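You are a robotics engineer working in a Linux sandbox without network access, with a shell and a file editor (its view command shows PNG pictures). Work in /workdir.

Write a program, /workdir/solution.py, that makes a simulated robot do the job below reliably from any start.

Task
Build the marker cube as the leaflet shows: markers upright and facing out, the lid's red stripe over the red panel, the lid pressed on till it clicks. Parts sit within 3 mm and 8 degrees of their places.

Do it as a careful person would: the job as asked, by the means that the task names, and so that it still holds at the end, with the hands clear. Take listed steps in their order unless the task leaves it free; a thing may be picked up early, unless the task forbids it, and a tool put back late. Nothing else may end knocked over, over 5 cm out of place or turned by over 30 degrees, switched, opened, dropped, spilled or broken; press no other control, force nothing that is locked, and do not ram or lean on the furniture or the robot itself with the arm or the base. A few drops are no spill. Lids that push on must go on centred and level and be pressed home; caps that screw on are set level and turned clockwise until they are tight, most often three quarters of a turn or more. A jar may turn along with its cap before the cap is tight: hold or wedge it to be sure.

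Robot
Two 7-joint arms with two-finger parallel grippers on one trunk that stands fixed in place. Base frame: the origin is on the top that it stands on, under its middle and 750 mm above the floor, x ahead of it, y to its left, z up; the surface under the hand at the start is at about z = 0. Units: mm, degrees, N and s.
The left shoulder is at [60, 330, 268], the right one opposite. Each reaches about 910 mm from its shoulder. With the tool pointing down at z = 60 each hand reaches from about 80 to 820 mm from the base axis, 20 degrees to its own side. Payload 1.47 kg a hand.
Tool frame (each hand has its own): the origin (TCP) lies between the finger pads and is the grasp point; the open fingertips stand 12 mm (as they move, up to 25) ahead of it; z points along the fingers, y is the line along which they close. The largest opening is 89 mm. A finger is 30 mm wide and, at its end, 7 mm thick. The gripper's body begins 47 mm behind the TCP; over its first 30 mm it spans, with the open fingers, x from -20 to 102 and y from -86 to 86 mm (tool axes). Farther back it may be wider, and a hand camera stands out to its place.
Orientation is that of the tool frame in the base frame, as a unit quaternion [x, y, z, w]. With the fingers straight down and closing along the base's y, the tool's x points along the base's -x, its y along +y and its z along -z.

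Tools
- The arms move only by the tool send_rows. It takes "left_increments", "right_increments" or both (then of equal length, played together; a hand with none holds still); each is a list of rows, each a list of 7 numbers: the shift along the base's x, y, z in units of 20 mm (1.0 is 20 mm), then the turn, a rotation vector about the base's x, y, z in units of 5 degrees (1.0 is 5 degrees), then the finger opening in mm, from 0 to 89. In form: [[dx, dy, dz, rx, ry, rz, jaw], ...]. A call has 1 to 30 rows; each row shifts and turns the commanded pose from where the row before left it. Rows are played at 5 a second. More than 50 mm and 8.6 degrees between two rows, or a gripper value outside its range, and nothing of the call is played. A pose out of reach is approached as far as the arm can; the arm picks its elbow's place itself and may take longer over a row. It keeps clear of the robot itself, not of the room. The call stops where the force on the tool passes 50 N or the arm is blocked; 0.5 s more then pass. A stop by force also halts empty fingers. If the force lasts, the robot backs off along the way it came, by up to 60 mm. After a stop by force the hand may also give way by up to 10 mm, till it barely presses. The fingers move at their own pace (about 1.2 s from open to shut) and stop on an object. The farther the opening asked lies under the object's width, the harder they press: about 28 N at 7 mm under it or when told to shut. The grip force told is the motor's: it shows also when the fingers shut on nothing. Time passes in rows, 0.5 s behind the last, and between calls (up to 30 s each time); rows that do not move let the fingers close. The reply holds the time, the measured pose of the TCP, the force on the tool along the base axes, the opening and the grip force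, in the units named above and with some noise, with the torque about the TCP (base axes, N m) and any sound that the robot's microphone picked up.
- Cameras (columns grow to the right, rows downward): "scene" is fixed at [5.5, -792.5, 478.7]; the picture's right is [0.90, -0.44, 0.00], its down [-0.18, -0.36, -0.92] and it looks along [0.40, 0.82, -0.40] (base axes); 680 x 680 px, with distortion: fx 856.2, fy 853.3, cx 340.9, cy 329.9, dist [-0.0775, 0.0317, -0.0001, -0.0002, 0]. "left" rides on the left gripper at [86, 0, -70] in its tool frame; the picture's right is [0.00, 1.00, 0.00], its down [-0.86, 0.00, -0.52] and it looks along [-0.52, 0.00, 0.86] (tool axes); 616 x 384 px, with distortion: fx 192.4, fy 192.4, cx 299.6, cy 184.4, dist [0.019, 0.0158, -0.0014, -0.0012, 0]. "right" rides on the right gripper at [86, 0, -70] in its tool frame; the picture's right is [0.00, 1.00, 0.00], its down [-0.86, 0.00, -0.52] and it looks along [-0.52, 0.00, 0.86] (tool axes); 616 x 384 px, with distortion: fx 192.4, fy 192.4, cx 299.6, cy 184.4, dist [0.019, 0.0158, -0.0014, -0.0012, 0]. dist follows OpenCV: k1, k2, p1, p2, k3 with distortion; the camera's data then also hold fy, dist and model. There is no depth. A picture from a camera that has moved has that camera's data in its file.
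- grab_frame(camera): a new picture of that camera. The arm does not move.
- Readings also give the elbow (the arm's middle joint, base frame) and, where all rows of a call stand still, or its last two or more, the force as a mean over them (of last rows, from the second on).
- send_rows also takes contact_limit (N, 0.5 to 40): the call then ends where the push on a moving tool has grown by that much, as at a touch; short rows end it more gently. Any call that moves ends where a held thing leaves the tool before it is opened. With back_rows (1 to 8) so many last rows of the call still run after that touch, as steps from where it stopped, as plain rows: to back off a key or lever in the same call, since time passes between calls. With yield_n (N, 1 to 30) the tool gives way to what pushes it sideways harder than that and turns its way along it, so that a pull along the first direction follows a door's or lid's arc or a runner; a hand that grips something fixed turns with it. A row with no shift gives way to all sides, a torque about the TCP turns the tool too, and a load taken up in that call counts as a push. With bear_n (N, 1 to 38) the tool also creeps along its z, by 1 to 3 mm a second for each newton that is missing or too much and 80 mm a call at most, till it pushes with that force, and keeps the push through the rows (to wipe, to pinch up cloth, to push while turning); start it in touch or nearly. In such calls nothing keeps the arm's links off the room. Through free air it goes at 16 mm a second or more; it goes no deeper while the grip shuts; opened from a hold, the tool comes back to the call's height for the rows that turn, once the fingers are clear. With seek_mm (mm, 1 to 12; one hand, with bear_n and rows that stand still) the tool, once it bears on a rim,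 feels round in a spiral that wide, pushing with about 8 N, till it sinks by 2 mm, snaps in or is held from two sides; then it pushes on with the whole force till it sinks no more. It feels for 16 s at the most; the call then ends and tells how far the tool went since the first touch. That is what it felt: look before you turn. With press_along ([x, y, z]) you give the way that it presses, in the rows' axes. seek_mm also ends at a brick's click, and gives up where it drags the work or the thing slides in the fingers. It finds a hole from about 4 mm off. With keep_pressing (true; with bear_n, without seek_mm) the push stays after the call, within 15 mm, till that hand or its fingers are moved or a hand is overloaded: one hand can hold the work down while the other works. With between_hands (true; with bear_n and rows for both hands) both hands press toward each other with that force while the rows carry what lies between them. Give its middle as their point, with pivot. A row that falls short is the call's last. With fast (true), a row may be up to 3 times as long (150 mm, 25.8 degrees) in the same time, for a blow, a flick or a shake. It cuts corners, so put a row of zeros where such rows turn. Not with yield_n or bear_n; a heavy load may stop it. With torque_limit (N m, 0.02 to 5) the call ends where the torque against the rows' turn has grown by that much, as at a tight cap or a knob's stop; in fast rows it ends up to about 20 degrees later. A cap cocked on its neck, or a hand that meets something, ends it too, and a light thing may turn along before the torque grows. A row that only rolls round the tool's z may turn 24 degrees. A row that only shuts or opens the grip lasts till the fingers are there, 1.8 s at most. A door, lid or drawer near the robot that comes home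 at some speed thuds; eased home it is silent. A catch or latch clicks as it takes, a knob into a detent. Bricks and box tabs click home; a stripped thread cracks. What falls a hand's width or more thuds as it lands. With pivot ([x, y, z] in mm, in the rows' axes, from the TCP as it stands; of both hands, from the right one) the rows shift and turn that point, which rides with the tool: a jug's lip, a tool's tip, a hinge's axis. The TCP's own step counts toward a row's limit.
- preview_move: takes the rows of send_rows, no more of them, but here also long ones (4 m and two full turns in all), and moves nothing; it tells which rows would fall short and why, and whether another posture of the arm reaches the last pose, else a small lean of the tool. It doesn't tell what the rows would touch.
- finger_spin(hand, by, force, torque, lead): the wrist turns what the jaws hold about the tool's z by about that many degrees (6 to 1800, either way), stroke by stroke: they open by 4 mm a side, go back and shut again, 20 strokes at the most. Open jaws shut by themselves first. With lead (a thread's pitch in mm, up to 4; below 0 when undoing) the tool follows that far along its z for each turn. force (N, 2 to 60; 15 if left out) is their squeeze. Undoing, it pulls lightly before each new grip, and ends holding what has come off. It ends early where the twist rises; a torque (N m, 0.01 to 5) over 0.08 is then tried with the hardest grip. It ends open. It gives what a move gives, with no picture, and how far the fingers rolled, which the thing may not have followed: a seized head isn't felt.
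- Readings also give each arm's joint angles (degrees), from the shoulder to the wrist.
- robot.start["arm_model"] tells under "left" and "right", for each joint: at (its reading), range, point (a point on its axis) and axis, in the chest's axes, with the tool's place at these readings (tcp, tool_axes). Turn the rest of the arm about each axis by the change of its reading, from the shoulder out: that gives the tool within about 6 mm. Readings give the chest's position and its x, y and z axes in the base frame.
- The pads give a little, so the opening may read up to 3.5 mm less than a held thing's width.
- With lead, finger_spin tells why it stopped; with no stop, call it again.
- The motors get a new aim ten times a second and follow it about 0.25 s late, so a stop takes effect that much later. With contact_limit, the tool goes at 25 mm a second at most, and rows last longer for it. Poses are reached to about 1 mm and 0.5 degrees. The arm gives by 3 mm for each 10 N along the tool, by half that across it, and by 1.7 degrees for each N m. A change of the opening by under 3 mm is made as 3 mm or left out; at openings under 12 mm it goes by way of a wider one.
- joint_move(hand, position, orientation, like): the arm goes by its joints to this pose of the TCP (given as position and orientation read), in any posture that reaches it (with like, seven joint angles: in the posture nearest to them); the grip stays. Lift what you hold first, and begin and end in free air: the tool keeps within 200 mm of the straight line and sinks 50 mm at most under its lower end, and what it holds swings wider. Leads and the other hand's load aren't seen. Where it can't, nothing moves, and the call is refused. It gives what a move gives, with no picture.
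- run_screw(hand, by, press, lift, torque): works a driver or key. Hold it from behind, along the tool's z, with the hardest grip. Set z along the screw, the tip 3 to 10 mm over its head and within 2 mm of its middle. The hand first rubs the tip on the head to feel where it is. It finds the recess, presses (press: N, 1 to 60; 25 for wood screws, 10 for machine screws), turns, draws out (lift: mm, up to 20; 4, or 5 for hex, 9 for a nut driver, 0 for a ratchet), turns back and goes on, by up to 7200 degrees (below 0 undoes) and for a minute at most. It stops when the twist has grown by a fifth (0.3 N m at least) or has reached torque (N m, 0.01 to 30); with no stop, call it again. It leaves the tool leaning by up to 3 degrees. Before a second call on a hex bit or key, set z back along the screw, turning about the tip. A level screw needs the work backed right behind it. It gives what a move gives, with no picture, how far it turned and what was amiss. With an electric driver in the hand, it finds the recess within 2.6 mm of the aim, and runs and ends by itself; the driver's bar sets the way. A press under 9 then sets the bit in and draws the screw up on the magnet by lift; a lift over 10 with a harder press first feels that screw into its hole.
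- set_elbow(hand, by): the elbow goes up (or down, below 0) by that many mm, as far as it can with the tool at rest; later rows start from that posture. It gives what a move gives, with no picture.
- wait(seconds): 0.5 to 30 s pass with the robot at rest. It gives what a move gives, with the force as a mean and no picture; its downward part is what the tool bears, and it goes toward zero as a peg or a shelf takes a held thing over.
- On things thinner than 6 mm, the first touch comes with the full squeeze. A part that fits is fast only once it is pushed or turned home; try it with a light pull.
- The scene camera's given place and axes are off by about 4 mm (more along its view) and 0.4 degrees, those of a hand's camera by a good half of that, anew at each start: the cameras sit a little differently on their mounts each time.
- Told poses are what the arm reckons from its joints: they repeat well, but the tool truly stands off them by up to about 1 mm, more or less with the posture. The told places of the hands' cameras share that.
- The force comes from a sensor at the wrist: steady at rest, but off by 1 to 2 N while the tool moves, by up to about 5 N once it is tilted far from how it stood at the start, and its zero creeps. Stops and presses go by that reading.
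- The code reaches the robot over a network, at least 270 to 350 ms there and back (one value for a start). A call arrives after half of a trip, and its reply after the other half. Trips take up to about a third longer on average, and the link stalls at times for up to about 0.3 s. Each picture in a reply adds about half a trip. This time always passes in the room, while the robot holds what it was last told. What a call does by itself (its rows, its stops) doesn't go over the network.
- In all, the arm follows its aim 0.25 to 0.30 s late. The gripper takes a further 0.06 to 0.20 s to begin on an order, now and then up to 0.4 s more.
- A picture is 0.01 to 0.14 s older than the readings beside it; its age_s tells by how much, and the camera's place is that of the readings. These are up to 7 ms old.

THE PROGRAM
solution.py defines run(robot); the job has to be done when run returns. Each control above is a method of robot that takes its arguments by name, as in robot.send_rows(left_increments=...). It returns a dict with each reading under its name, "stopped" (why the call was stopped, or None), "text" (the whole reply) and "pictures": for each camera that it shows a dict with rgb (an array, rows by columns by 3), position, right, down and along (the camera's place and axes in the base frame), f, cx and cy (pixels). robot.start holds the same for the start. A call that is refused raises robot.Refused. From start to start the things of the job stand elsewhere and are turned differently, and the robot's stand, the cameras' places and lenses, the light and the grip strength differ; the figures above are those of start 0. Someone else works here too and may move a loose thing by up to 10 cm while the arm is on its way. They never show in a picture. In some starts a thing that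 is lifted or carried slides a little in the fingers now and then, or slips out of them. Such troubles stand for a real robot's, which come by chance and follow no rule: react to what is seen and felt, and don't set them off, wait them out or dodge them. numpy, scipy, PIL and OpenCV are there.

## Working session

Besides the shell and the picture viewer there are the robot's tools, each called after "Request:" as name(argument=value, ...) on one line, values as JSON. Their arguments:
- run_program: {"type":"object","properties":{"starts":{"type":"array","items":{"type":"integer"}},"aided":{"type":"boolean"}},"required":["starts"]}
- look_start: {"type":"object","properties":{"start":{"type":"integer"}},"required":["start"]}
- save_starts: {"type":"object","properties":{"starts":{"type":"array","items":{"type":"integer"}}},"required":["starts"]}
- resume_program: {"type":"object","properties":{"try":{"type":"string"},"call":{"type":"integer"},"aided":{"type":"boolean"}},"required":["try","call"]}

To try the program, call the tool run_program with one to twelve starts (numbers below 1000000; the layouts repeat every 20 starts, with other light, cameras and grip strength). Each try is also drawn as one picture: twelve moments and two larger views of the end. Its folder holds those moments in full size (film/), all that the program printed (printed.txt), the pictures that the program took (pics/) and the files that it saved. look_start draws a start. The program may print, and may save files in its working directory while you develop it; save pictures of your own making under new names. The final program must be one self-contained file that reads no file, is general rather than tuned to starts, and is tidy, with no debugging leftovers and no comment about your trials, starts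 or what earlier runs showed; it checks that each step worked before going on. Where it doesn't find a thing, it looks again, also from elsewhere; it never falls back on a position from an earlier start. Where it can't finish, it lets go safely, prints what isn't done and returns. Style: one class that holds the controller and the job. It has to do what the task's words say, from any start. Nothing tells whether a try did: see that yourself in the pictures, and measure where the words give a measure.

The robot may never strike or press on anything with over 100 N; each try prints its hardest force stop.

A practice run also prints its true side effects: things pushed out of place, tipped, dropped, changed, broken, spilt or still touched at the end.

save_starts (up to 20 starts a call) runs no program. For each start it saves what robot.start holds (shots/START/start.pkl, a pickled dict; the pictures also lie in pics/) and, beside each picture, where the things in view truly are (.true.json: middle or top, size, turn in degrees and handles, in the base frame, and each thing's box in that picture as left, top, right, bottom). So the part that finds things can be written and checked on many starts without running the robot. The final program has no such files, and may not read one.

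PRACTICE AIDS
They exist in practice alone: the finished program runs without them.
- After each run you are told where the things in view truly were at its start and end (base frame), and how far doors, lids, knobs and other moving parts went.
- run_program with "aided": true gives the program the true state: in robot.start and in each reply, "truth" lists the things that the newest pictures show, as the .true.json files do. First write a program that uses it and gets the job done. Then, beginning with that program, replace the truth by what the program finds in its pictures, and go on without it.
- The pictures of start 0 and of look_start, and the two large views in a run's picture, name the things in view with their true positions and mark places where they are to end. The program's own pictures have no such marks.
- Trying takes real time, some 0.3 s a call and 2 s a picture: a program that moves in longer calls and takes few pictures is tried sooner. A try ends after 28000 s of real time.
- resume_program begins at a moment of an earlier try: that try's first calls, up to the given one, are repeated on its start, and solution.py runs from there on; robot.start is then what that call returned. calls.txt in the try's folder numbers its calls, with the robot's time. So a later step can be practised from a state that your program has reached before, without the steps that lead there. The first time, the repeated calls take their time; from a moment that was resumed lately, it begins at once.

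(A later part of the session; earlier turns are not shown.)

Request:
run_program(starts=[420,421,422,423,424,425,426,427,428,429])

```text
start 420: the program ran to its end; ended at 799 s after 426 calls; force stops 0; side effects: none; picture: runs/033_start420/film.png
truly, at the start (base frame, mm): cube base middle [295.0, 31.0, 51.0], turned 144.0 degrees; brass weight middle [371.0, 292.0, 28.0], turned -125.0 degrees; brass weight middle [339.0, 448.0, 11.0], turned 172.0 degrees; steel weight middle [157.0, 207.0, 28.0], turned -179.0 degrees; corner post middle [329.0, 386.0, 48.0], turned -98.0 degrees; corner post middle [321.0, 331.0, 48.0], turned -98.0 degrees; corner post middle [313.0, 275.0, 48.0], turned -98.0 degrees; corner post middle [305.0, 220.0, 48.0], turned -98.0 degrees; red marker panel middle [320.0, -308.0, 45.0], turned -90.0 degrees; blue marker panel middle [210.0, -308.0, 45.0], turned -90.0 degrees; green marker panel middle [375.0, -308.0, 45.0], turned -90.0 degrees; yellow marker panel middle [265.0, -308.0, 45.0], turned -90.0 degrees; cube lid middle [258.0, -161.0, 19.0], turned -1.0 degrees; leaflet middle [525.0, 50.0, 133.0], turned -90.0 degrees; kitting board middle [290.0, -240.0, 11.0], turned -90.0 degrees; mailer box lid middle [740.0, -47.0, 75.0], turned to -0.0 degrees (shut 0.0, open 125.0)
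truly, at the end (base frame, mm): cube base middle [295.0, 31.0, 51.0], turned 144.0 degrees; brass weight middle [299.0, 6.0, 34.0], turned 142.0 degrees; brass weight middle [320.0, 35.0, 34.0], turned 98.0 degrees; steel weight middle [270.0, 26.0, 34.0], turned -98.0 degrees; corner post middle [360.0, 41.0, 54.0], turned -129.0 degrees; corner post middle [305.0, -34.0, 54.0], turned -126.0 degrees; corner post middle [285.0, 95.0, 54.0], turned -126.0 degrees; corner post middle [231.0, 21.0, 54.0], turned -127.0 degrees; red marker panel middle [323.0, 68.0, 56.0], turned 144.0 degrees; blue marker panel middle [259.0, 59.0, 56.0], turned -126.0 degrees; green marker panel middle [268.0, -6.0, 56.0], turned -36.0 degrees; yellow marker panel middle [332.0, 5.0, 56.0], turned 54.0 degrees; cube lid middle [295.0, 31.0, 105.0], turned 144.0 degrees; test lamp switch middle [417.0, -511.0, 30.0], turned to 7.0 degrees (shut -7.0, open 7.0); tracker power switch middle [445.0, -650.0, 51.0], turned to -7.0 degrees (shut -7.0, open 7.0); violet test lamp middle [436.0, -486.0, 42.0], turned 142.0 degrees
truly, parts that move: mailer box lid turns from 0 (shut) to 125 (open) degrees: -0 at the start, -0 to -0 on the way, -0 at the end; table scale tare button slides from 0 (shut) to 2 (open) mm: -0 at the start, -0 to -0 on the way, -0 at the end; test lamp switch turns from -7 (shut) to 7 (open) degrees: 7 at the start, 7 to 7 on the way, 7 at the end; tracker power switch turns from -7 (shut) to 7 (open) degrees: -7 at the start, -7 to -7 on the way, -7 at the end
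The marker cube is built.

start 421: the program ran to its end; ended at 700 s after 382 calls; force stops 0; side effects: none; picture: runs/033_start421/film.png
truly, at the start (base frame, mm): cube base middle [283.0, -71.0, 51.0], turned 93.0 degrees; brass weight middle [354.0, 236.0, 28.0], turned -71.0 degrees; brass weight middle [319.0, 295.0, 28.0], turned -126.0 degrees; steel weight middle [226.0, 175.0, 28.0], turned -67.0 degrees; corner post middle [400.0, 374.0, 48.0], turned -90.0 degrees; corner post middle [400.0, 318.0, 48.0], turned -90.0 degrees; corner post middle [400.0, 262.0, 48.0], turned -90.0 degrees; corner post middle [400.0, 206.0, 48.0], turned -90.0 degrees; red marker panel middle [370.0, -358.0, 45.0], turned -90.0 degrees; blue marker panel middle [260.0, -358.0, 45.0], turned -90.0 degrees; green marker panel middle [425.0, -358.0, 45.0], turned -90.0 degrees; yellow marker panel middle [315.0, -358.0, 45.0], turned -90.0 degrees; cube lid middle [308.0, -215.0, 19.0], turned -19.0 degrees; leaflet middle [575.0, 0.0, 133.0], turned -90.0 degrees; kitting board middle [340.0, -290.0, 11.0], turned -90.0 degrees; kitting board middle [340.0, 290.0, 10.0], turned -90.0 degrees
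truly, at the end (base frame, mm): cube base middle [283.0, -71.0, 51.0], turned 93.0 degrees; brass weight middle [266.0, -91.0, 34.0], turned 124.0 degrees; brass weight middle [302.0, -89.0, 34.0], turned -165.0 degrees; steel weight middle [264.0, -54.0, 34.0], turned -61.0 degrees; corner post middle [235.0, -28.0, 54.0], turned -177.0 degrees; corner post middle [326.0, -22.0, 54.0], turned -87.0 degrees; corner post middle [240.0, -120.0, 54.0], turned -86.0 degrees; corner post middle [332.0, -114.0, 54.0], turned -87.0 degrees; blue marker panel middle [280.0, -25.0, 56.0], turned -176.0 degrees; green marker panel middle [237.0, -74.0, 56.0], turned -87.0 degrees; cube lid middle [283.0, -71.0, 105.0], turned 93.0 degrees; grey lead middle [126.0, -644.0, 11.0]; test lamp switch middle [467.0, -561.0, 30.0], turned to 7.0 degrees (shut -7.0, open 7.0); violet test lamp middle [486.0, -536.0, 42.0], turned 142.0 degrees; grey plug middle [28.0, -620.0, 15.0], turned -90.0 degrees; yellow lead middle [125.0, -738.0, 11.0]
truly, parts that move: test lamp switch turns from -7 (shut) to 7 (open) degrees: 7 at the start, 7 to 7 on the way, 7 at the end; table scale tare button slides from 0 (shut) to 2 (open) mm: -0 at the start, -0 to -0 on the way, -0 at the end; tracker power switch turns from -7 (shut) to 7 (open) degrees: -7 at the start, -7 to -7 on the way, -7 at the end
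The marker cube is built.

start 422: the program ran to its end; ended at 734 s after 381 calls; force stops 0; side effects: none; picture: runs/033_start422/film.png
truly, at the start (base frame, mm): cube base middle [364.0, -50.0, 51.0], turned 86.0 degrees; brass weight middle [437.0, 236.0, 28.0], turned 65.0 degrees; brass weight middle [327.0, 284.0, 28.0], turned -31.0 degrees; steel weight middle [207.0, 122.0, 28.0], turned -75.0 degrees; corner post middle [376.0, 311.0, 48.0], turned -87.0 degrees; corner post middle [379.0, 255.0, 48.0], turned -87.0 degrees; corner post middle [381.0, 199.0, 48.0], turned -87.0 degrees; corner post middle [384.0, 143.0, 48.0], turned -87.0 degrees; red marker panel middle [370.0, -408.0, 45.0], turned -90.0 degrees; blue marker panel middle [260.0, -408.0, 45.0], turned -90.0 degrees; green marker panel middle [425.0, -408.0, 45.0], turned -90.0 degrees; yellow marker panel middle [315.0, -408.0, 45.0], turned -90.0 degrees; cube lid middle [333.0, -223.0, 19.0], turned 83.0 degrees; kitting board middle [340.0, -340.0, 11.0], turned -90.0 degrees; leaflet middle [575.0, -50.0, 133.0], turned -90.0 degrees; kitting board middle [320.0, 224.0, 10.0], turned -87.0 degrees
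truly, at the end (base frame, mm): cube base middle [364.0, -50.0, 51.0], turned 86.0 degrees; brass weight middle [381.0, -69.0, 34.0], turned -20.0 degrees; brass weight middle [345.0, -67.0, 34.0], turned 155.0 degrees; steel weight middle [348.0, -31.0, 34.0], turned -61.0 degrees; corner post middle [414.0, -7.0, 54.0], turned -96.0 degrees; corner post middle [407.0, -99.0, 54.0], turned -93.0 degrees; corner post middle [315.0, -93.0, 54.0], turned -94.0 degrees; corner post middle [322.0, 0.0, 54.0], turned -92.0 degrees; green marker panel middle [318.0, -46.0, 56.0], turned -94.0 degrees; yellow marker panel middle [361.0, -97.0, 56.0], turned -4.0 degrees; cube lid middle [364.0, -50.0, 105.0], turned 86.0 degrees; test lamp switch middle [467.0, -611.0, 30.0], turned to 7.0 degrees (shut -7.0, open 7.0); grey lead middle [126.0, -694.0, 11.0]; kitting board middle [340.0, -340.0, 11.0], turned -90.0 degrees; violet test lamp middle [486.0, -586.0, 42.0], turned 142.0 degrees; grey plug middle [28.0, -670.0, 15.0], turned -90.0 degrees
truly, parts that move: table scale tare button slides from 0 (shut) to 2 (open) mm: -0 at the start, -0 to -0 on the way, -0 at the end; test lamp switch turns from -7 (shut) to 7 (open) degrees: 7 at the start, 7 to 7 on the way, 7 at the end
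yellow panel: it is not seen in its seat
The marker cube is built.

start 423: the program ran to its end; ended at 731 s after 397 calls; force stops 0; side effects: none; picture: runs/033_start423/film.png
truly, at the start (base frame, mm): cube base middle [320.0, 174.0, 51.0], turned -82.0 degrees; brass weight middle [373.0, 306.0, 20.0], turned -104.0 degrees; brass weight middle [325.0, 586.0, 11.0], turned -176.0 degrees; steel weight middle [214.0, 394.0, 28.0], turned 132.0 degrees; corner post middle [350.0, 524.0, 48.0], turned -90.0 degrees; corner post middle [350.0, 468.0, 48.0], turned -90.0 degrees; corner post middle [350.0, 412.0, 48.0], turned -90.0 degrees; corner post middle [350.0, 356.0, 48.0], turned -90.0 degrees; red marker panel middle [320.0, -208.0, 45.0], turned -90.0 degrees; blue marker panel middle [210.0, -208.0, 45.0], turned -90.0 degrees; green marker panel middle [375.0, -208.0, 45.0], turned -90.0 degrees; yellow marker panel middle [265.0, -208.0, 45.0], turned -90.0 degrees; cube lid middle [301.0, -5.0, 17.0], turned -117.0 degrees; table scale tare button middle [194.0, 820.0, 19.0], slid to -0.0 (shut 0.0, open 2.0); leaflet middle [525.0, 150.0, 133.0], turned -90.0 degrees; table scale middle [280.0, 875.0, 9.0], turned -90.0 degrees
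truly, at the end (base frame, mm): cube base middle [320.0, 174.0, 51.0], turned -82.0 degrees; corner post middle [372.0, 135.0, 54.0], turned -171.0 degrees; corner post middle [281.0, 122.0, 54.0], turned -81.0 degrees; corner post middle [267.0, 213.0, 54.0], turned -78.0 degrees; corner post middle [359.0, 226.0, 54.0], turned -172.0 degrees; red marker panel middle [274.0, 168.0, 56.0], turned -82.0 degrees; blue marker panel middle [326.0, 129.0, 56.0], turned 8.0 degrees; yellow marker panel middle [313.0, 220.0, 56.0], turned -172.0 degrees; cube lid middle [320.0, 174.0, 105.0], turned -82.0 degrees; tracker power switch middle [445.0, -550.0, 51.0], turned to -7.0 degrees (shut -7.0, open 7.0); kitting board middle [290.0, 440.0, 10.0], turned -90.0 degrees; log key middle [445.0, -600.0, 48.0], slid to -0.0 (shut 0.0, open 5.0); calibration key middle [445.0, -650.0, 48.0], slid to -0.0 (shut 0.0, open 5.0); test lamp switch middle [417.0, -411.0, 30.0], turned to 7.0 degrees (shut -7.0, open 7.0); grey lead middle [76.0, -494.0, 11.0]; yellow lead middle [75.0, -588.0, 11.0]
truly, parts that move: table scale tare button slides from 0 (shut) to 2 (open) mm: -0 at the start, -0 to -0 on the way, -0 at the end; tracker power switch turns from -7 (shut) to 7 (open) degrees: -7 at the start, -7 to -7 on the way, -7 at the end; log key slides from 0 (shut) to 5 (open) mm: -0 at the start, -0 to -0 on the way, -0 at the end; test lamp switch turns from -7 (shut) to 7 (open) degrees: 7 at the start, 7 to 7 on the way, 7 at the end; calibration key slides from 0 (shut) to 5 (open) mm: -0 at the start, -0 to -0 on the way, -0 at the end
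The marker cube is built.

start 424: the program ran to its end; ended at 759 s after 413 calls; force stops 0; side effects: none; picture: runs/033_start424/film.png
truly, at the start (base frame, mm): cube base middle [375.0, 35.0, 51.0], turned 14.0 degrees; brass weight middle [363.0, 352.0, 28.0], turned -11.0 degrees; brass weight middle [464.0, 473.0, 20.0], turned 40.0 degrees; steel weight middle [198.0, 227.0, 11.0], turned -92.0 degrees; corner post middle [400.0, 424.0, 48.0], turned -90.0 degrees; corner post middle [400.0, 368.0, 48.0], turned -90.0 degrees; corner post middle [400.0, 312.0, 48.0], turned -90.0 degrees; corner post middle [400.0, 256.0, 48.0], turned -90.0 degrees; red marker panel middle [370.0, -308.0, 45.0], turned -90.0 degrees; blue marker panel middle [260.0, -308.0, 45.0], turned -90.0 degrees; green marker panel middle [425.0, -308.0, 45.0], turned -90.0 degrees; yellow marker panel middle [315.0, -308.0, 45.0], turned -90.0 degrees; cube lid middle [363.0, -138.0, 19.0], turned 40.0 degrees; leaflet middle [575.0, 50.0, 133.0], turned -90.0 degrees; kitting board middle [340.0, 340.0, 10.0], turned -90.0 degrees; kitting board middle [340.0, -240.0, 11.0], turned -90.0 degrees
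truly, at the end (base frame, mm): cube base middle [375.0, 35.0, 51.0], turned 14.0 degrees; brass weight middle [353.0, 48.0, 34.0], turned -80.0 degrees; brass weight middle [362.0, 13.0, 34.0], turned 60.0 degrees; steel weight middle [388.0, 57.0, 34.0], turned 0.0 degrees; corner post middle [408.0, 91.0, 54.0], turned -166.0 degrees; corner post middle [342.0, -21.0, 54.0], turned -75.0 degrees; corner post middle [319.0, 69.0, 54.0], turned -72.0 degrees; corner post middle [431.0, 2.0, 54.0], turned -76.0 degrees; green marker panel middle [364.0, 80.0, 56.0], turned -166.0 degrees; yellow marker panel middle [330.0, 24.0, 56.0], turned -76.0 degrees; cube lid middle [375.0, 35.0, 105.0], turned 14.0 degrees; grey lead middle [126.0, -594.0, 11.0]; test lamp switch middle [467.0, -511.0, 30.0], turned to 7.0 degrees (shut -7.0, open 7.0); yellow lead middle [125.0, -688.0, 11.0]; grey plug middle [28.0, -570.0, 15.0], turned -90.0 degrees; kitting board middle [339.0, 340.0, 10.0], turned -90.0 degrees
truly, parts that move: test lamp switch turns from -7 (shut) to 7 (open) degrees: 7 at the start, 7 to 7 on the way, 7 at the end; tracker power switch turns from -7 (shut) to 7 (open) degrees: -7 at the start, -7 to -7 on the way, -7 at the end; mailer box lid turns from 0 (shut) to 125 (open) degrees: -0 at the start, -0 to -0 on the way, -0 at the end; table scale tare button slides from 0 (shut) to 2 (open) mm: -0 at the start, -0 to -0 on the way, -0 at the end
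The marker cube is built.

start 425: the program ran to its end; ended at 707 s after 382 calls; force stops 0; side effects: none; picture: runs/033_start425/film.png
truly, at the start (base frame, mm): cube base middle [344.0, 57.0, 51.0], turned -55.0 degrees; brass weight middle [336.0, 234.0, 28.0], turned 142.0 degrees; brass weight middle [341.0, 431.0, 28.0], turned -99.0 degrees; steel weight middle [172.0, 239.0, 20.0], turned 103.0 degrees; corner post middle [400.0, 424.0, 48.0], turned -90.0 degrees; corner post middle [400.0, 368.0, 48.0], turned -90.0 degrees; corner post middle [400.0, 312.0, 48.0], turned -90.0 degrees; corner post middle [400.0, 256.0, 48.0], turned -90.0 degrees; red marker panel middle [371.0, -316.0, 45.0], turned -88.0 degrees; blue marker panel middle [262.0, -320.0, 45.0], turned -88.0 degrees; green marker panel middle [426.0, -314.0, 45.0], turned -88.0 degrees; yellow marker panel middle [316.0, -318.0, 45.0], turned -88.0 degrees; cube lid middle [392.0, -114.0, 17.0], turned 96.0 degrees; leaflet middle [575.0, 50.0, 133.0], turned -90.0 degrees; kitting board middle [340.0, 340.0, 10.0], turned -90.0 degrees; kitting board middle [339.0, -249.0, 11.0], turned -88.0 degrees
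truly, at the end (base frame, mm): cube base middle [344.0, 57.0, 51.0], turned -55.0 degrees; corner post middle [409.0, 46.0, 54.0], turned -145.0 degrees; corner post middle [355.0, 121.0, 54.0], turned -55.0 degrees; corner post middle [280.0, 68.0, 54.0], turned -54.0 degrees; corner post middle [333.0, -8.0, 54.0], turned -145.0 degrees; red marker panel middle [307.0, 31.0, 56.0], turned -55.0 degrees; green marker panel middle [382.0, 84.0, 56.0], turned 125.0 degrees; yellow marker panel middle [317.0, 95.0, 56.0], turned -145.0 degrees; cube lid middle [344.0, 57.0, 105.0], turned -55.0 degrees; grey lead middle [126.0, -594.0, 11.0]; table scale tare button middle [244.0, 720.0, 19.0], slid to -0.0 (shut 0.0, open 2.0); test lamp switch middle [467.0, -511.0, 30.0], turned to 7.0 degrees (shut -7.0, open 7.0); yellow lead middle [125.0, -688.0, 11.0]; grey plug middle [28.0, -570.0, 15.0], turned -90.0 degrees; kitting board middle [340.0, 340.0, 10.0], turned -90.0 degrees; tracker power switch middle [495.0, -650.0, 51.0], turned to -7.0 degrees (shut -7.0, open 7.0)
truly, parts that move: table scale tare button slides from 0 (shut) to 2 (open) mm: -0 at the start, -0 to -0 on the way, -0 at the end; test lamp switch turns from -7 (shut) to 7 (open) degrees: 7 at the start, 7 to 7 on the way, 7 at the end; tracker power switch turns from -7 (shut) to 7 (open) degrees: -7 at the start, -7 to -7 on the way, -7 at the end
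The marker cube is built.

start 426: the program ran to its end; ended at 742 s after 396 calls; force stops 0; side effects: none; picture: runs/033_start426/film.png
truly, at the start (base frame, mm): cube base middle [318.0, 156.0, 51.0], turned 124.0 degrees; brass weight middle [254.0, 310.0, 28.0], turned 68.0 degrees; brass weight middle [246.0, 444.0, 28.0], turned -108.0 degrees; steel weight middle [162.0, 296.0, 28.0], turned -102.0 degrees; corner post middle [345.0, 480.0, 48.0], turned -93.0 degrees; corner post middle [342.0, 424.0, 48.0], turned -93.0 degrees; corner post middle [339.0, 368.0, 48.0], turned -93.0 degrees; corner post middle [336.0, 312.0, 48.0], turned -93.0 degrees; red marker panel middle [320.0, -258.0, 45.0], turned -90.0 degrees; green marker panel middle [375.0, -258.0, 45.0], turned -90.0 degrees; yellow marker panel middle [265.0, -258.0, 45.0], turned -90.0 degrees; cube lid middle [317.0, -74.0, 19.0], turned -40.0 degrees; leaflet middle [525.0, 100.0, 133.0], turned -90.0 degrees; kitting board middle [281.0, 399.0, 10.0], turned -93.0 degrees; small white box middle [481.0, 501.0, 34.0], turned -90.0 degrees; mailer box lid middle [740.0, 3.0, 75.0], turned to -0.0 degrees (shut 0.0, open 125.0)
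truly, at the end (base frame, mm): cube base middle [318.0, 156.0, 51.0], turned 124.0 degrees; corner post middle [254.0, 168.0, 54.0], turned -146.0 degrees; corner post middle [330.0, 220.0, 54.0], turned -57.0 degrees; corner post middle [382.0, 143.0, 54.0], turned -53.0 degrees; red marker panel middle [356.0, 181.0, 56.0], turned 124.0 degrees; blue marker panel middle [293.0, 195.0, 56.0], turned -145.0 degrees; cube lid middle [318.0, 156.0, 105.0], turned 124.0 degrees; tracker power switch middle [445.0, -600.0, 51.0], turned to -7.0 degrees (shut -7.0, open 7.0); test lamp switch middle [417.0, -461.0, 30.0], turned to 7.0 degrees (shut -7.0, open 7.0); kitting board middle [281.0, 399.0, 10.0], turned -93.0 degrees; log key middle [445.0, -650.0, 48.0], slid to -0.0 (shut 0.0, open 5.0); grey lead middle [76.0, -544.0, 11.0]; violet test lamp middle [436.0, -436.0, 42.0], turned 142.0 degrees; small white box middle [481.0, 501.0, 34.0], turned -90.0 degrees; yellow lead middle [75.0, -638.0, 11.0]; calibration key middle [445.0, -700.0, 48.0], slid to -0.0 (shut 0.0, open 5.0)
truly, parts that move: mailer box lid turns from 0 (shut) to 125 (open) degrees: -0 at the start, -0 to -0 on the way, -0 at the end; tracker power switch turns from -7 (shut) to 7 (open) degrees: -7 at the start, -7 to -7 on the way, -7 at the end; test lamp switch turns from -7 (shut) to 7 (open) degrees: 7 at the start, 7 to 7 on the way, 7 at the end; table scale tare button slides from 0 (shut) to 2 (open) mm: -0 at the start, -0 to -0 on the way, -0 at the end; log key slides from 0 (shut) to 5 (open) mm: -0 at the start, -0 to -0 on the way, -0 at the end; calibration key slides from 0 (shut) to 5 (open) mm: -0 at the start, -0 to -0 on the way, -0 at the end
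brass weight: the fingers met something on their way to it
The marker cube is built.

start 427: the program ran to its end; ended at 779 s after 439 calls; force stops 0; side effects: none; picture: runs/033_start427/film.png
truly, at the start (base frame, mm): cube base middle [313.0, 78.0, 51.0], turned -20.0 degrees; brass weight middle [377.0, 296.0, 28.0], turned 15.0 degrees; brass weight middle [251.0, 252.0, 28.0], turned -12.0 degrees; steel weight middle [197.0, 239.0, 28.0], turned -151.0 degrees; corner post middle [348.0, 403.0, 48.0], turned -99.0 degrees; corner post middle [339.0, 348.0, 48.0], turned -99.0 degrees; corner post middle [330.0, 293.0, 48.0], turned -99.0 degrees; corner post middle [321.0, 238.0, 48.0], turned -99.0 degrees; red marker panel middle [320.0, -308.0, 45.0], turned -90.0 degrees; blue marker panel middle [210.0, -308.0, 45.0], turned -90.0 degrees; green marker panel middle [375.0, -308.0, 45.0], turned -90.0 degrees; yellow marker panel middle [265.0, -308.0, 45.0], turned -90.0 degrees; cube lid middle [295.0, -156.0, 19.0], turned -134.0 degrees; leaflet middle [525.0, 50.0, 133.0], turned -90.0 degrees; kitting board middle [276.0, 330.0, 10.0], turned -99.0 degrees; kitting board middle [290.0, -240.0, 11.0], turned -90.0 degrees
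truly, at the end (base frame, mm): cube base middle [313.0, 78.0, 51.0], turned -20.0 degrees; brass weight middle [291.0, 68.0, 34.0], turned -83.0 degrees; brass weight middle [303.0, 101.0, 34.0], turned -59.0 degrees; steel weight middle [336.0, 89.0, 34.0], turned -136.0 degrees; corner post middle [373.0, 106.0, 54.0], turned 159.0 degrees; corner post middle [254.0, 51.0, 54.0], turned -110.0 degrees; corner post middle [286.0, 137.0, 54.0], turned -108.0 degrees; corner post middle [341.0, 19.0, 54.0], turned -110.0 degrees; red marker panel middle [297.0, 35.0, 56.0], turned -20.0 degrees; yellow marker panel middle [270.0, 94.0, 56.0], turned -111.0 degrees; cube lid middle [313.0, 78.0, 105.0], turned -20.0 degrees; test lamp switch middle [417.0, -511.0, 30.0], turned to 7.0 degrees (shut -7.0, open 7.0); tracker power switch middle [445.0, -650.0, 51.0], turned to -7.0 degrees (shut -7.0, open 7.0); violet test lamp middle [436.0, -486.0, 42.0], turned 142.0 degrees; grey lead middle [76.0, -594.0, 11.0]; small white box middle [481.0, 451.0, 34.0], turned -90.0 degrees
truly, parts that move: table scale tare button slides from 0 (shut) to 2 (open) mm: -0 at the start, -0 to -0 on the way, -0 at the end; test lamp switch turns from -7 (shut) to 7 (open) degrees: 7 at the start, 7 to 7 on the way, 7 at the end; tracker power switch turns from -7 (shut) to 7 (open) degrees: -7 at the start, -7 to -7 on the way, -7 at the end
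brass weight: it slipped out of the fingers
steel weight: it slipped out of the fingers
The marker cube is built.

start 428: the program ran to its end; ended at 748 s after 404 calls; force stops 0; side effects: none; picture: runs/033_start428/film.png
truly, at the start (base frame, mm): cube base middle [331.0, 71.0, 51.0], turned -25.0 degrees; brass weight middle [363.0, 312.0, 28.0], turned -3.0 degrees; brass weight middle [297.0, 482.0, 11.0], turned 179.0 degrees; steel weight middle [268.0, 330.0, 28.0], turned -56.0 degrees; corner post middle [400.0, 424.0, 48.0], turned -90.0 degrees; corner post middle [400.0, 368.0, 48.0], turned -90.0 degrees; corner post middle [400.0, 312.0, 48.0], turned -90.0 degrees; corner post middle [400.0, 256.0, 48.0], turned -90.0 degrees; red marker panel middle [370.0, -308.0, 45.0], turned -90.0 degrees; blue marker panel middle [260.0, -308.0, 45.0], turned -90.0 degrees; green marker panel middle [425.0, -308.0, 45.0], turned -90.0 degrees; yellow marker panel middle [315.0, -308.0, 45.0], turned -90.0 degrees; cube lid middle [316.0, -175.0, 19.0], turned 104.0 degrees; kitting board middle [340.0, -240.0, 11.0], turned -90.0 degrees; leaflet middle [575.0, 50.0, 133.0], turned -90.0 degrees; kitting board middle [340.0, 340.0, 10.0], turned -90.0 degrees
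truly, at the end (base frame, mm): cube base middle [331.0, 71.0, 51.0], turned -25.0 degrees; brass weight middle [307.0, 63.0, 34.0], turned -122.0 degrees; brass weight middle [322.0, 94.0, 34.0], turned 99.0 degrees; steel weight middle [354.0, 80.0, 34.0], turned -22.0 degrees; corner post middle [392.0, 93.0, 54.0], turned 155.0 degrees; corner post middle [309.0, 132.0, 54.0], turned -116.0 degrees; corner post middle [270.0, 49.0, 54.0], turned -115.0 degrees; corner post middle [353.0, 9.0, 54.0], turned -116.0 degrees; red marker panel middle [312.0, 29.0, 56.0], turned -26.0 degrees; cube lid middle [331.0, 71.0, 105.0], turned -25.0 degrees; grey lead middle [126.0, -594.0, 11.0]; test lamp switch middle [467.0, -511.0, 30.0], turned to 7.0 degrees (shut -7.0, open 7.0); yellow lead middle [125.0, -688.0, 11.0]; grey plug middle [28.0, -570.0, 15.0], turned -90.0 degrees; kitting board middle [340.0, 340.0, 10.0], turned -90.0 degrees; tracker power switch middle [495.0, -650.0, 51.0], turned to -7.0 degrees (shut -7.0, open 7.0)
truly, parts that move: table scale tare button slides from 0 (shut) to 2 (open) mm: -0 at the start, -0 to -0 on the way, -0 at the end; test lamp switch turns from -7 (shut) to 7 (open) degrees: 7 at the start, 7 to 7 on the way, 7 at the end; tracker power switch turns from -7 (shut) to 7 (open) degrees: -7 at the start, -7 to -7 on the way, -7 at the end
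The marker cube is built.

start 429: the program ran to its end; ended at 985 s after 532 calls; force stops 0; side effects: none; picture: runs/033_start429/film.png
truly, at the start (base frame, mm): cube base middle [313.0, -95.0, 51.0], turned 179.0 degrees; brass weight middle [438.0, 266.0, 28.0], turned -48.0 degrees; brass weight middle [377.0, 393.0, 11.0], turned -2.0 degrees; steel weight middle [181.0, 137.0, 11.0], turned -90.0 degrees; corner post middle [400.0, 324.0, 48.0], turned -90.0 degrees; corner post middle [400.0, 268.0, 48.0], turned -90.0 degrees; corner post middle [400.0, 212.0, 48.0], turned -90.0 degrees; corner post middle [400.0, 156.0, 48.0], turned -90.0 degrees; red marker panel middle [370.0, -408.0, 45.0], turned -90.0 degrees; blue marker panel middle [260.0, -408.0, 45.0], turned -90.0 degrees; green marker panel middle [425.0, -408.0, 45.0], turned -90.0 degrees; yellow marker panel middle [315.0, -408.0, 45.0], turned -90.0 degrees; cube lid middle [298.0, -277.0, 19.0], turned 41.0 degrees; leaflet middle [575.0, -50.0, 133.0], turned -90.0 degrees; kitting board middle [340.0, -340.0, 11.0], turned -90.0 degrees; kitting board middle [340.0, 240.0, 10.0], turned -90.0 degrees
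truly, at the end (base frame, mm): cube base middle [313.0, -96.0, 51.0], turned 179.0 degrees; corner post middle [268.0, -49.0, 54.0], turned -91.0 degrees; corner post middle [266.0, -141.0, 54.0], turned -93.0 degrees; blue marker panel middle [267.0, -95.0, 56.0], turned -91.0 degrees; cube lid middle [313.0, -96.0, 105.0], turned 179.0 degrees; table scale middle [330.0, 675.0, 9.0], turned -90.0 degrees; test lamp switch middle [467.0, -611.0, 30.0], turned to 7.0 degrees (shut -7.0, open 7.0); grey lead middle [126.0, -694.0, 11.0]; kitting board middle [340.0, -340.0, 11.0], turned -90.0 degrees; violet test lamp middle [486.0, -586.0, 42.0], turned 142.0 degrees; grey plug middle [28.0, -670.0, 15.0], turned -90.0 degrees; yellow lead middle [125.0, -788.0, 11.0]; grey plug middle [28.0, -718.0, 15.0], turned -90.0 degrees; tracker power switch middle [495.0, -750.0, 51.0], turned to -7.0 degrees (shut -7.0, open 7.0)
truly, parts that move: test lamp switch turns from -7 (shut) to 7 (open) degrees: 7 at the start, 7 to 7 on the way, 7 at the end; table scale tare button slides from 0 (shut) to 2 (open) mm: -0 at the start, -0 to -0 on the way, -0 at the end; tracker power switch turns from -7 (shut) to 7 (open) degrees: -7 at the start, -7 to -7 on the way, -7 at the end
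steel weight: it slipped out of the fingers
corner post: it slipped out of the fingers
The marker cube is built.
```

```bash
cd /workdir && cp solution.py w/final_033.py && cp solution.py /tmp/final_033.py && cat w/endpics.py && python w/endpics.py 033 0 5 && cp /tmp/a.png /tmp/a1.png && python w/endpics.py 033 5 10 && cp /tmp/a.png /tmp/a2.png; ls runs/033_start422; cat runs/033_start422/printed.txt
```

```text
import sys,glob,os,numpy as np,cv2
rows=[]
for d in sorted(glob.glob(f'/workdir/runs/{sys.argv[1]}_*'))[int(sys.argv[2]):int(sys.argv[3])]:
    f=sorted(glob.glob(d+'/pics/*.png'),key=lambda p:int(os.path.basename(p).split('_')[0]))
    ims=[]
    for p in (f[-10],f[-6],f[-3],f[-1]):
        im=cv2.imread(p); im=(255*(im/255.)**.7).astype(np.uint8)[20:330,130:480]
        im=im.copy(); cv2.putText(im,d[-3:]+' '+os.path.basename(p)[:-4],(3,14),0,.5,(0,0,255),1); ims.append(im)
    rows.append(np.hstack(ims))
cv2.imwrite('/tmp/a.png',np.vstack(rows))
calls.txt
film
film.png
pics
printed.txt
solution.py
yellow panel: it is not seen in its seat
The marker cube is built.
```

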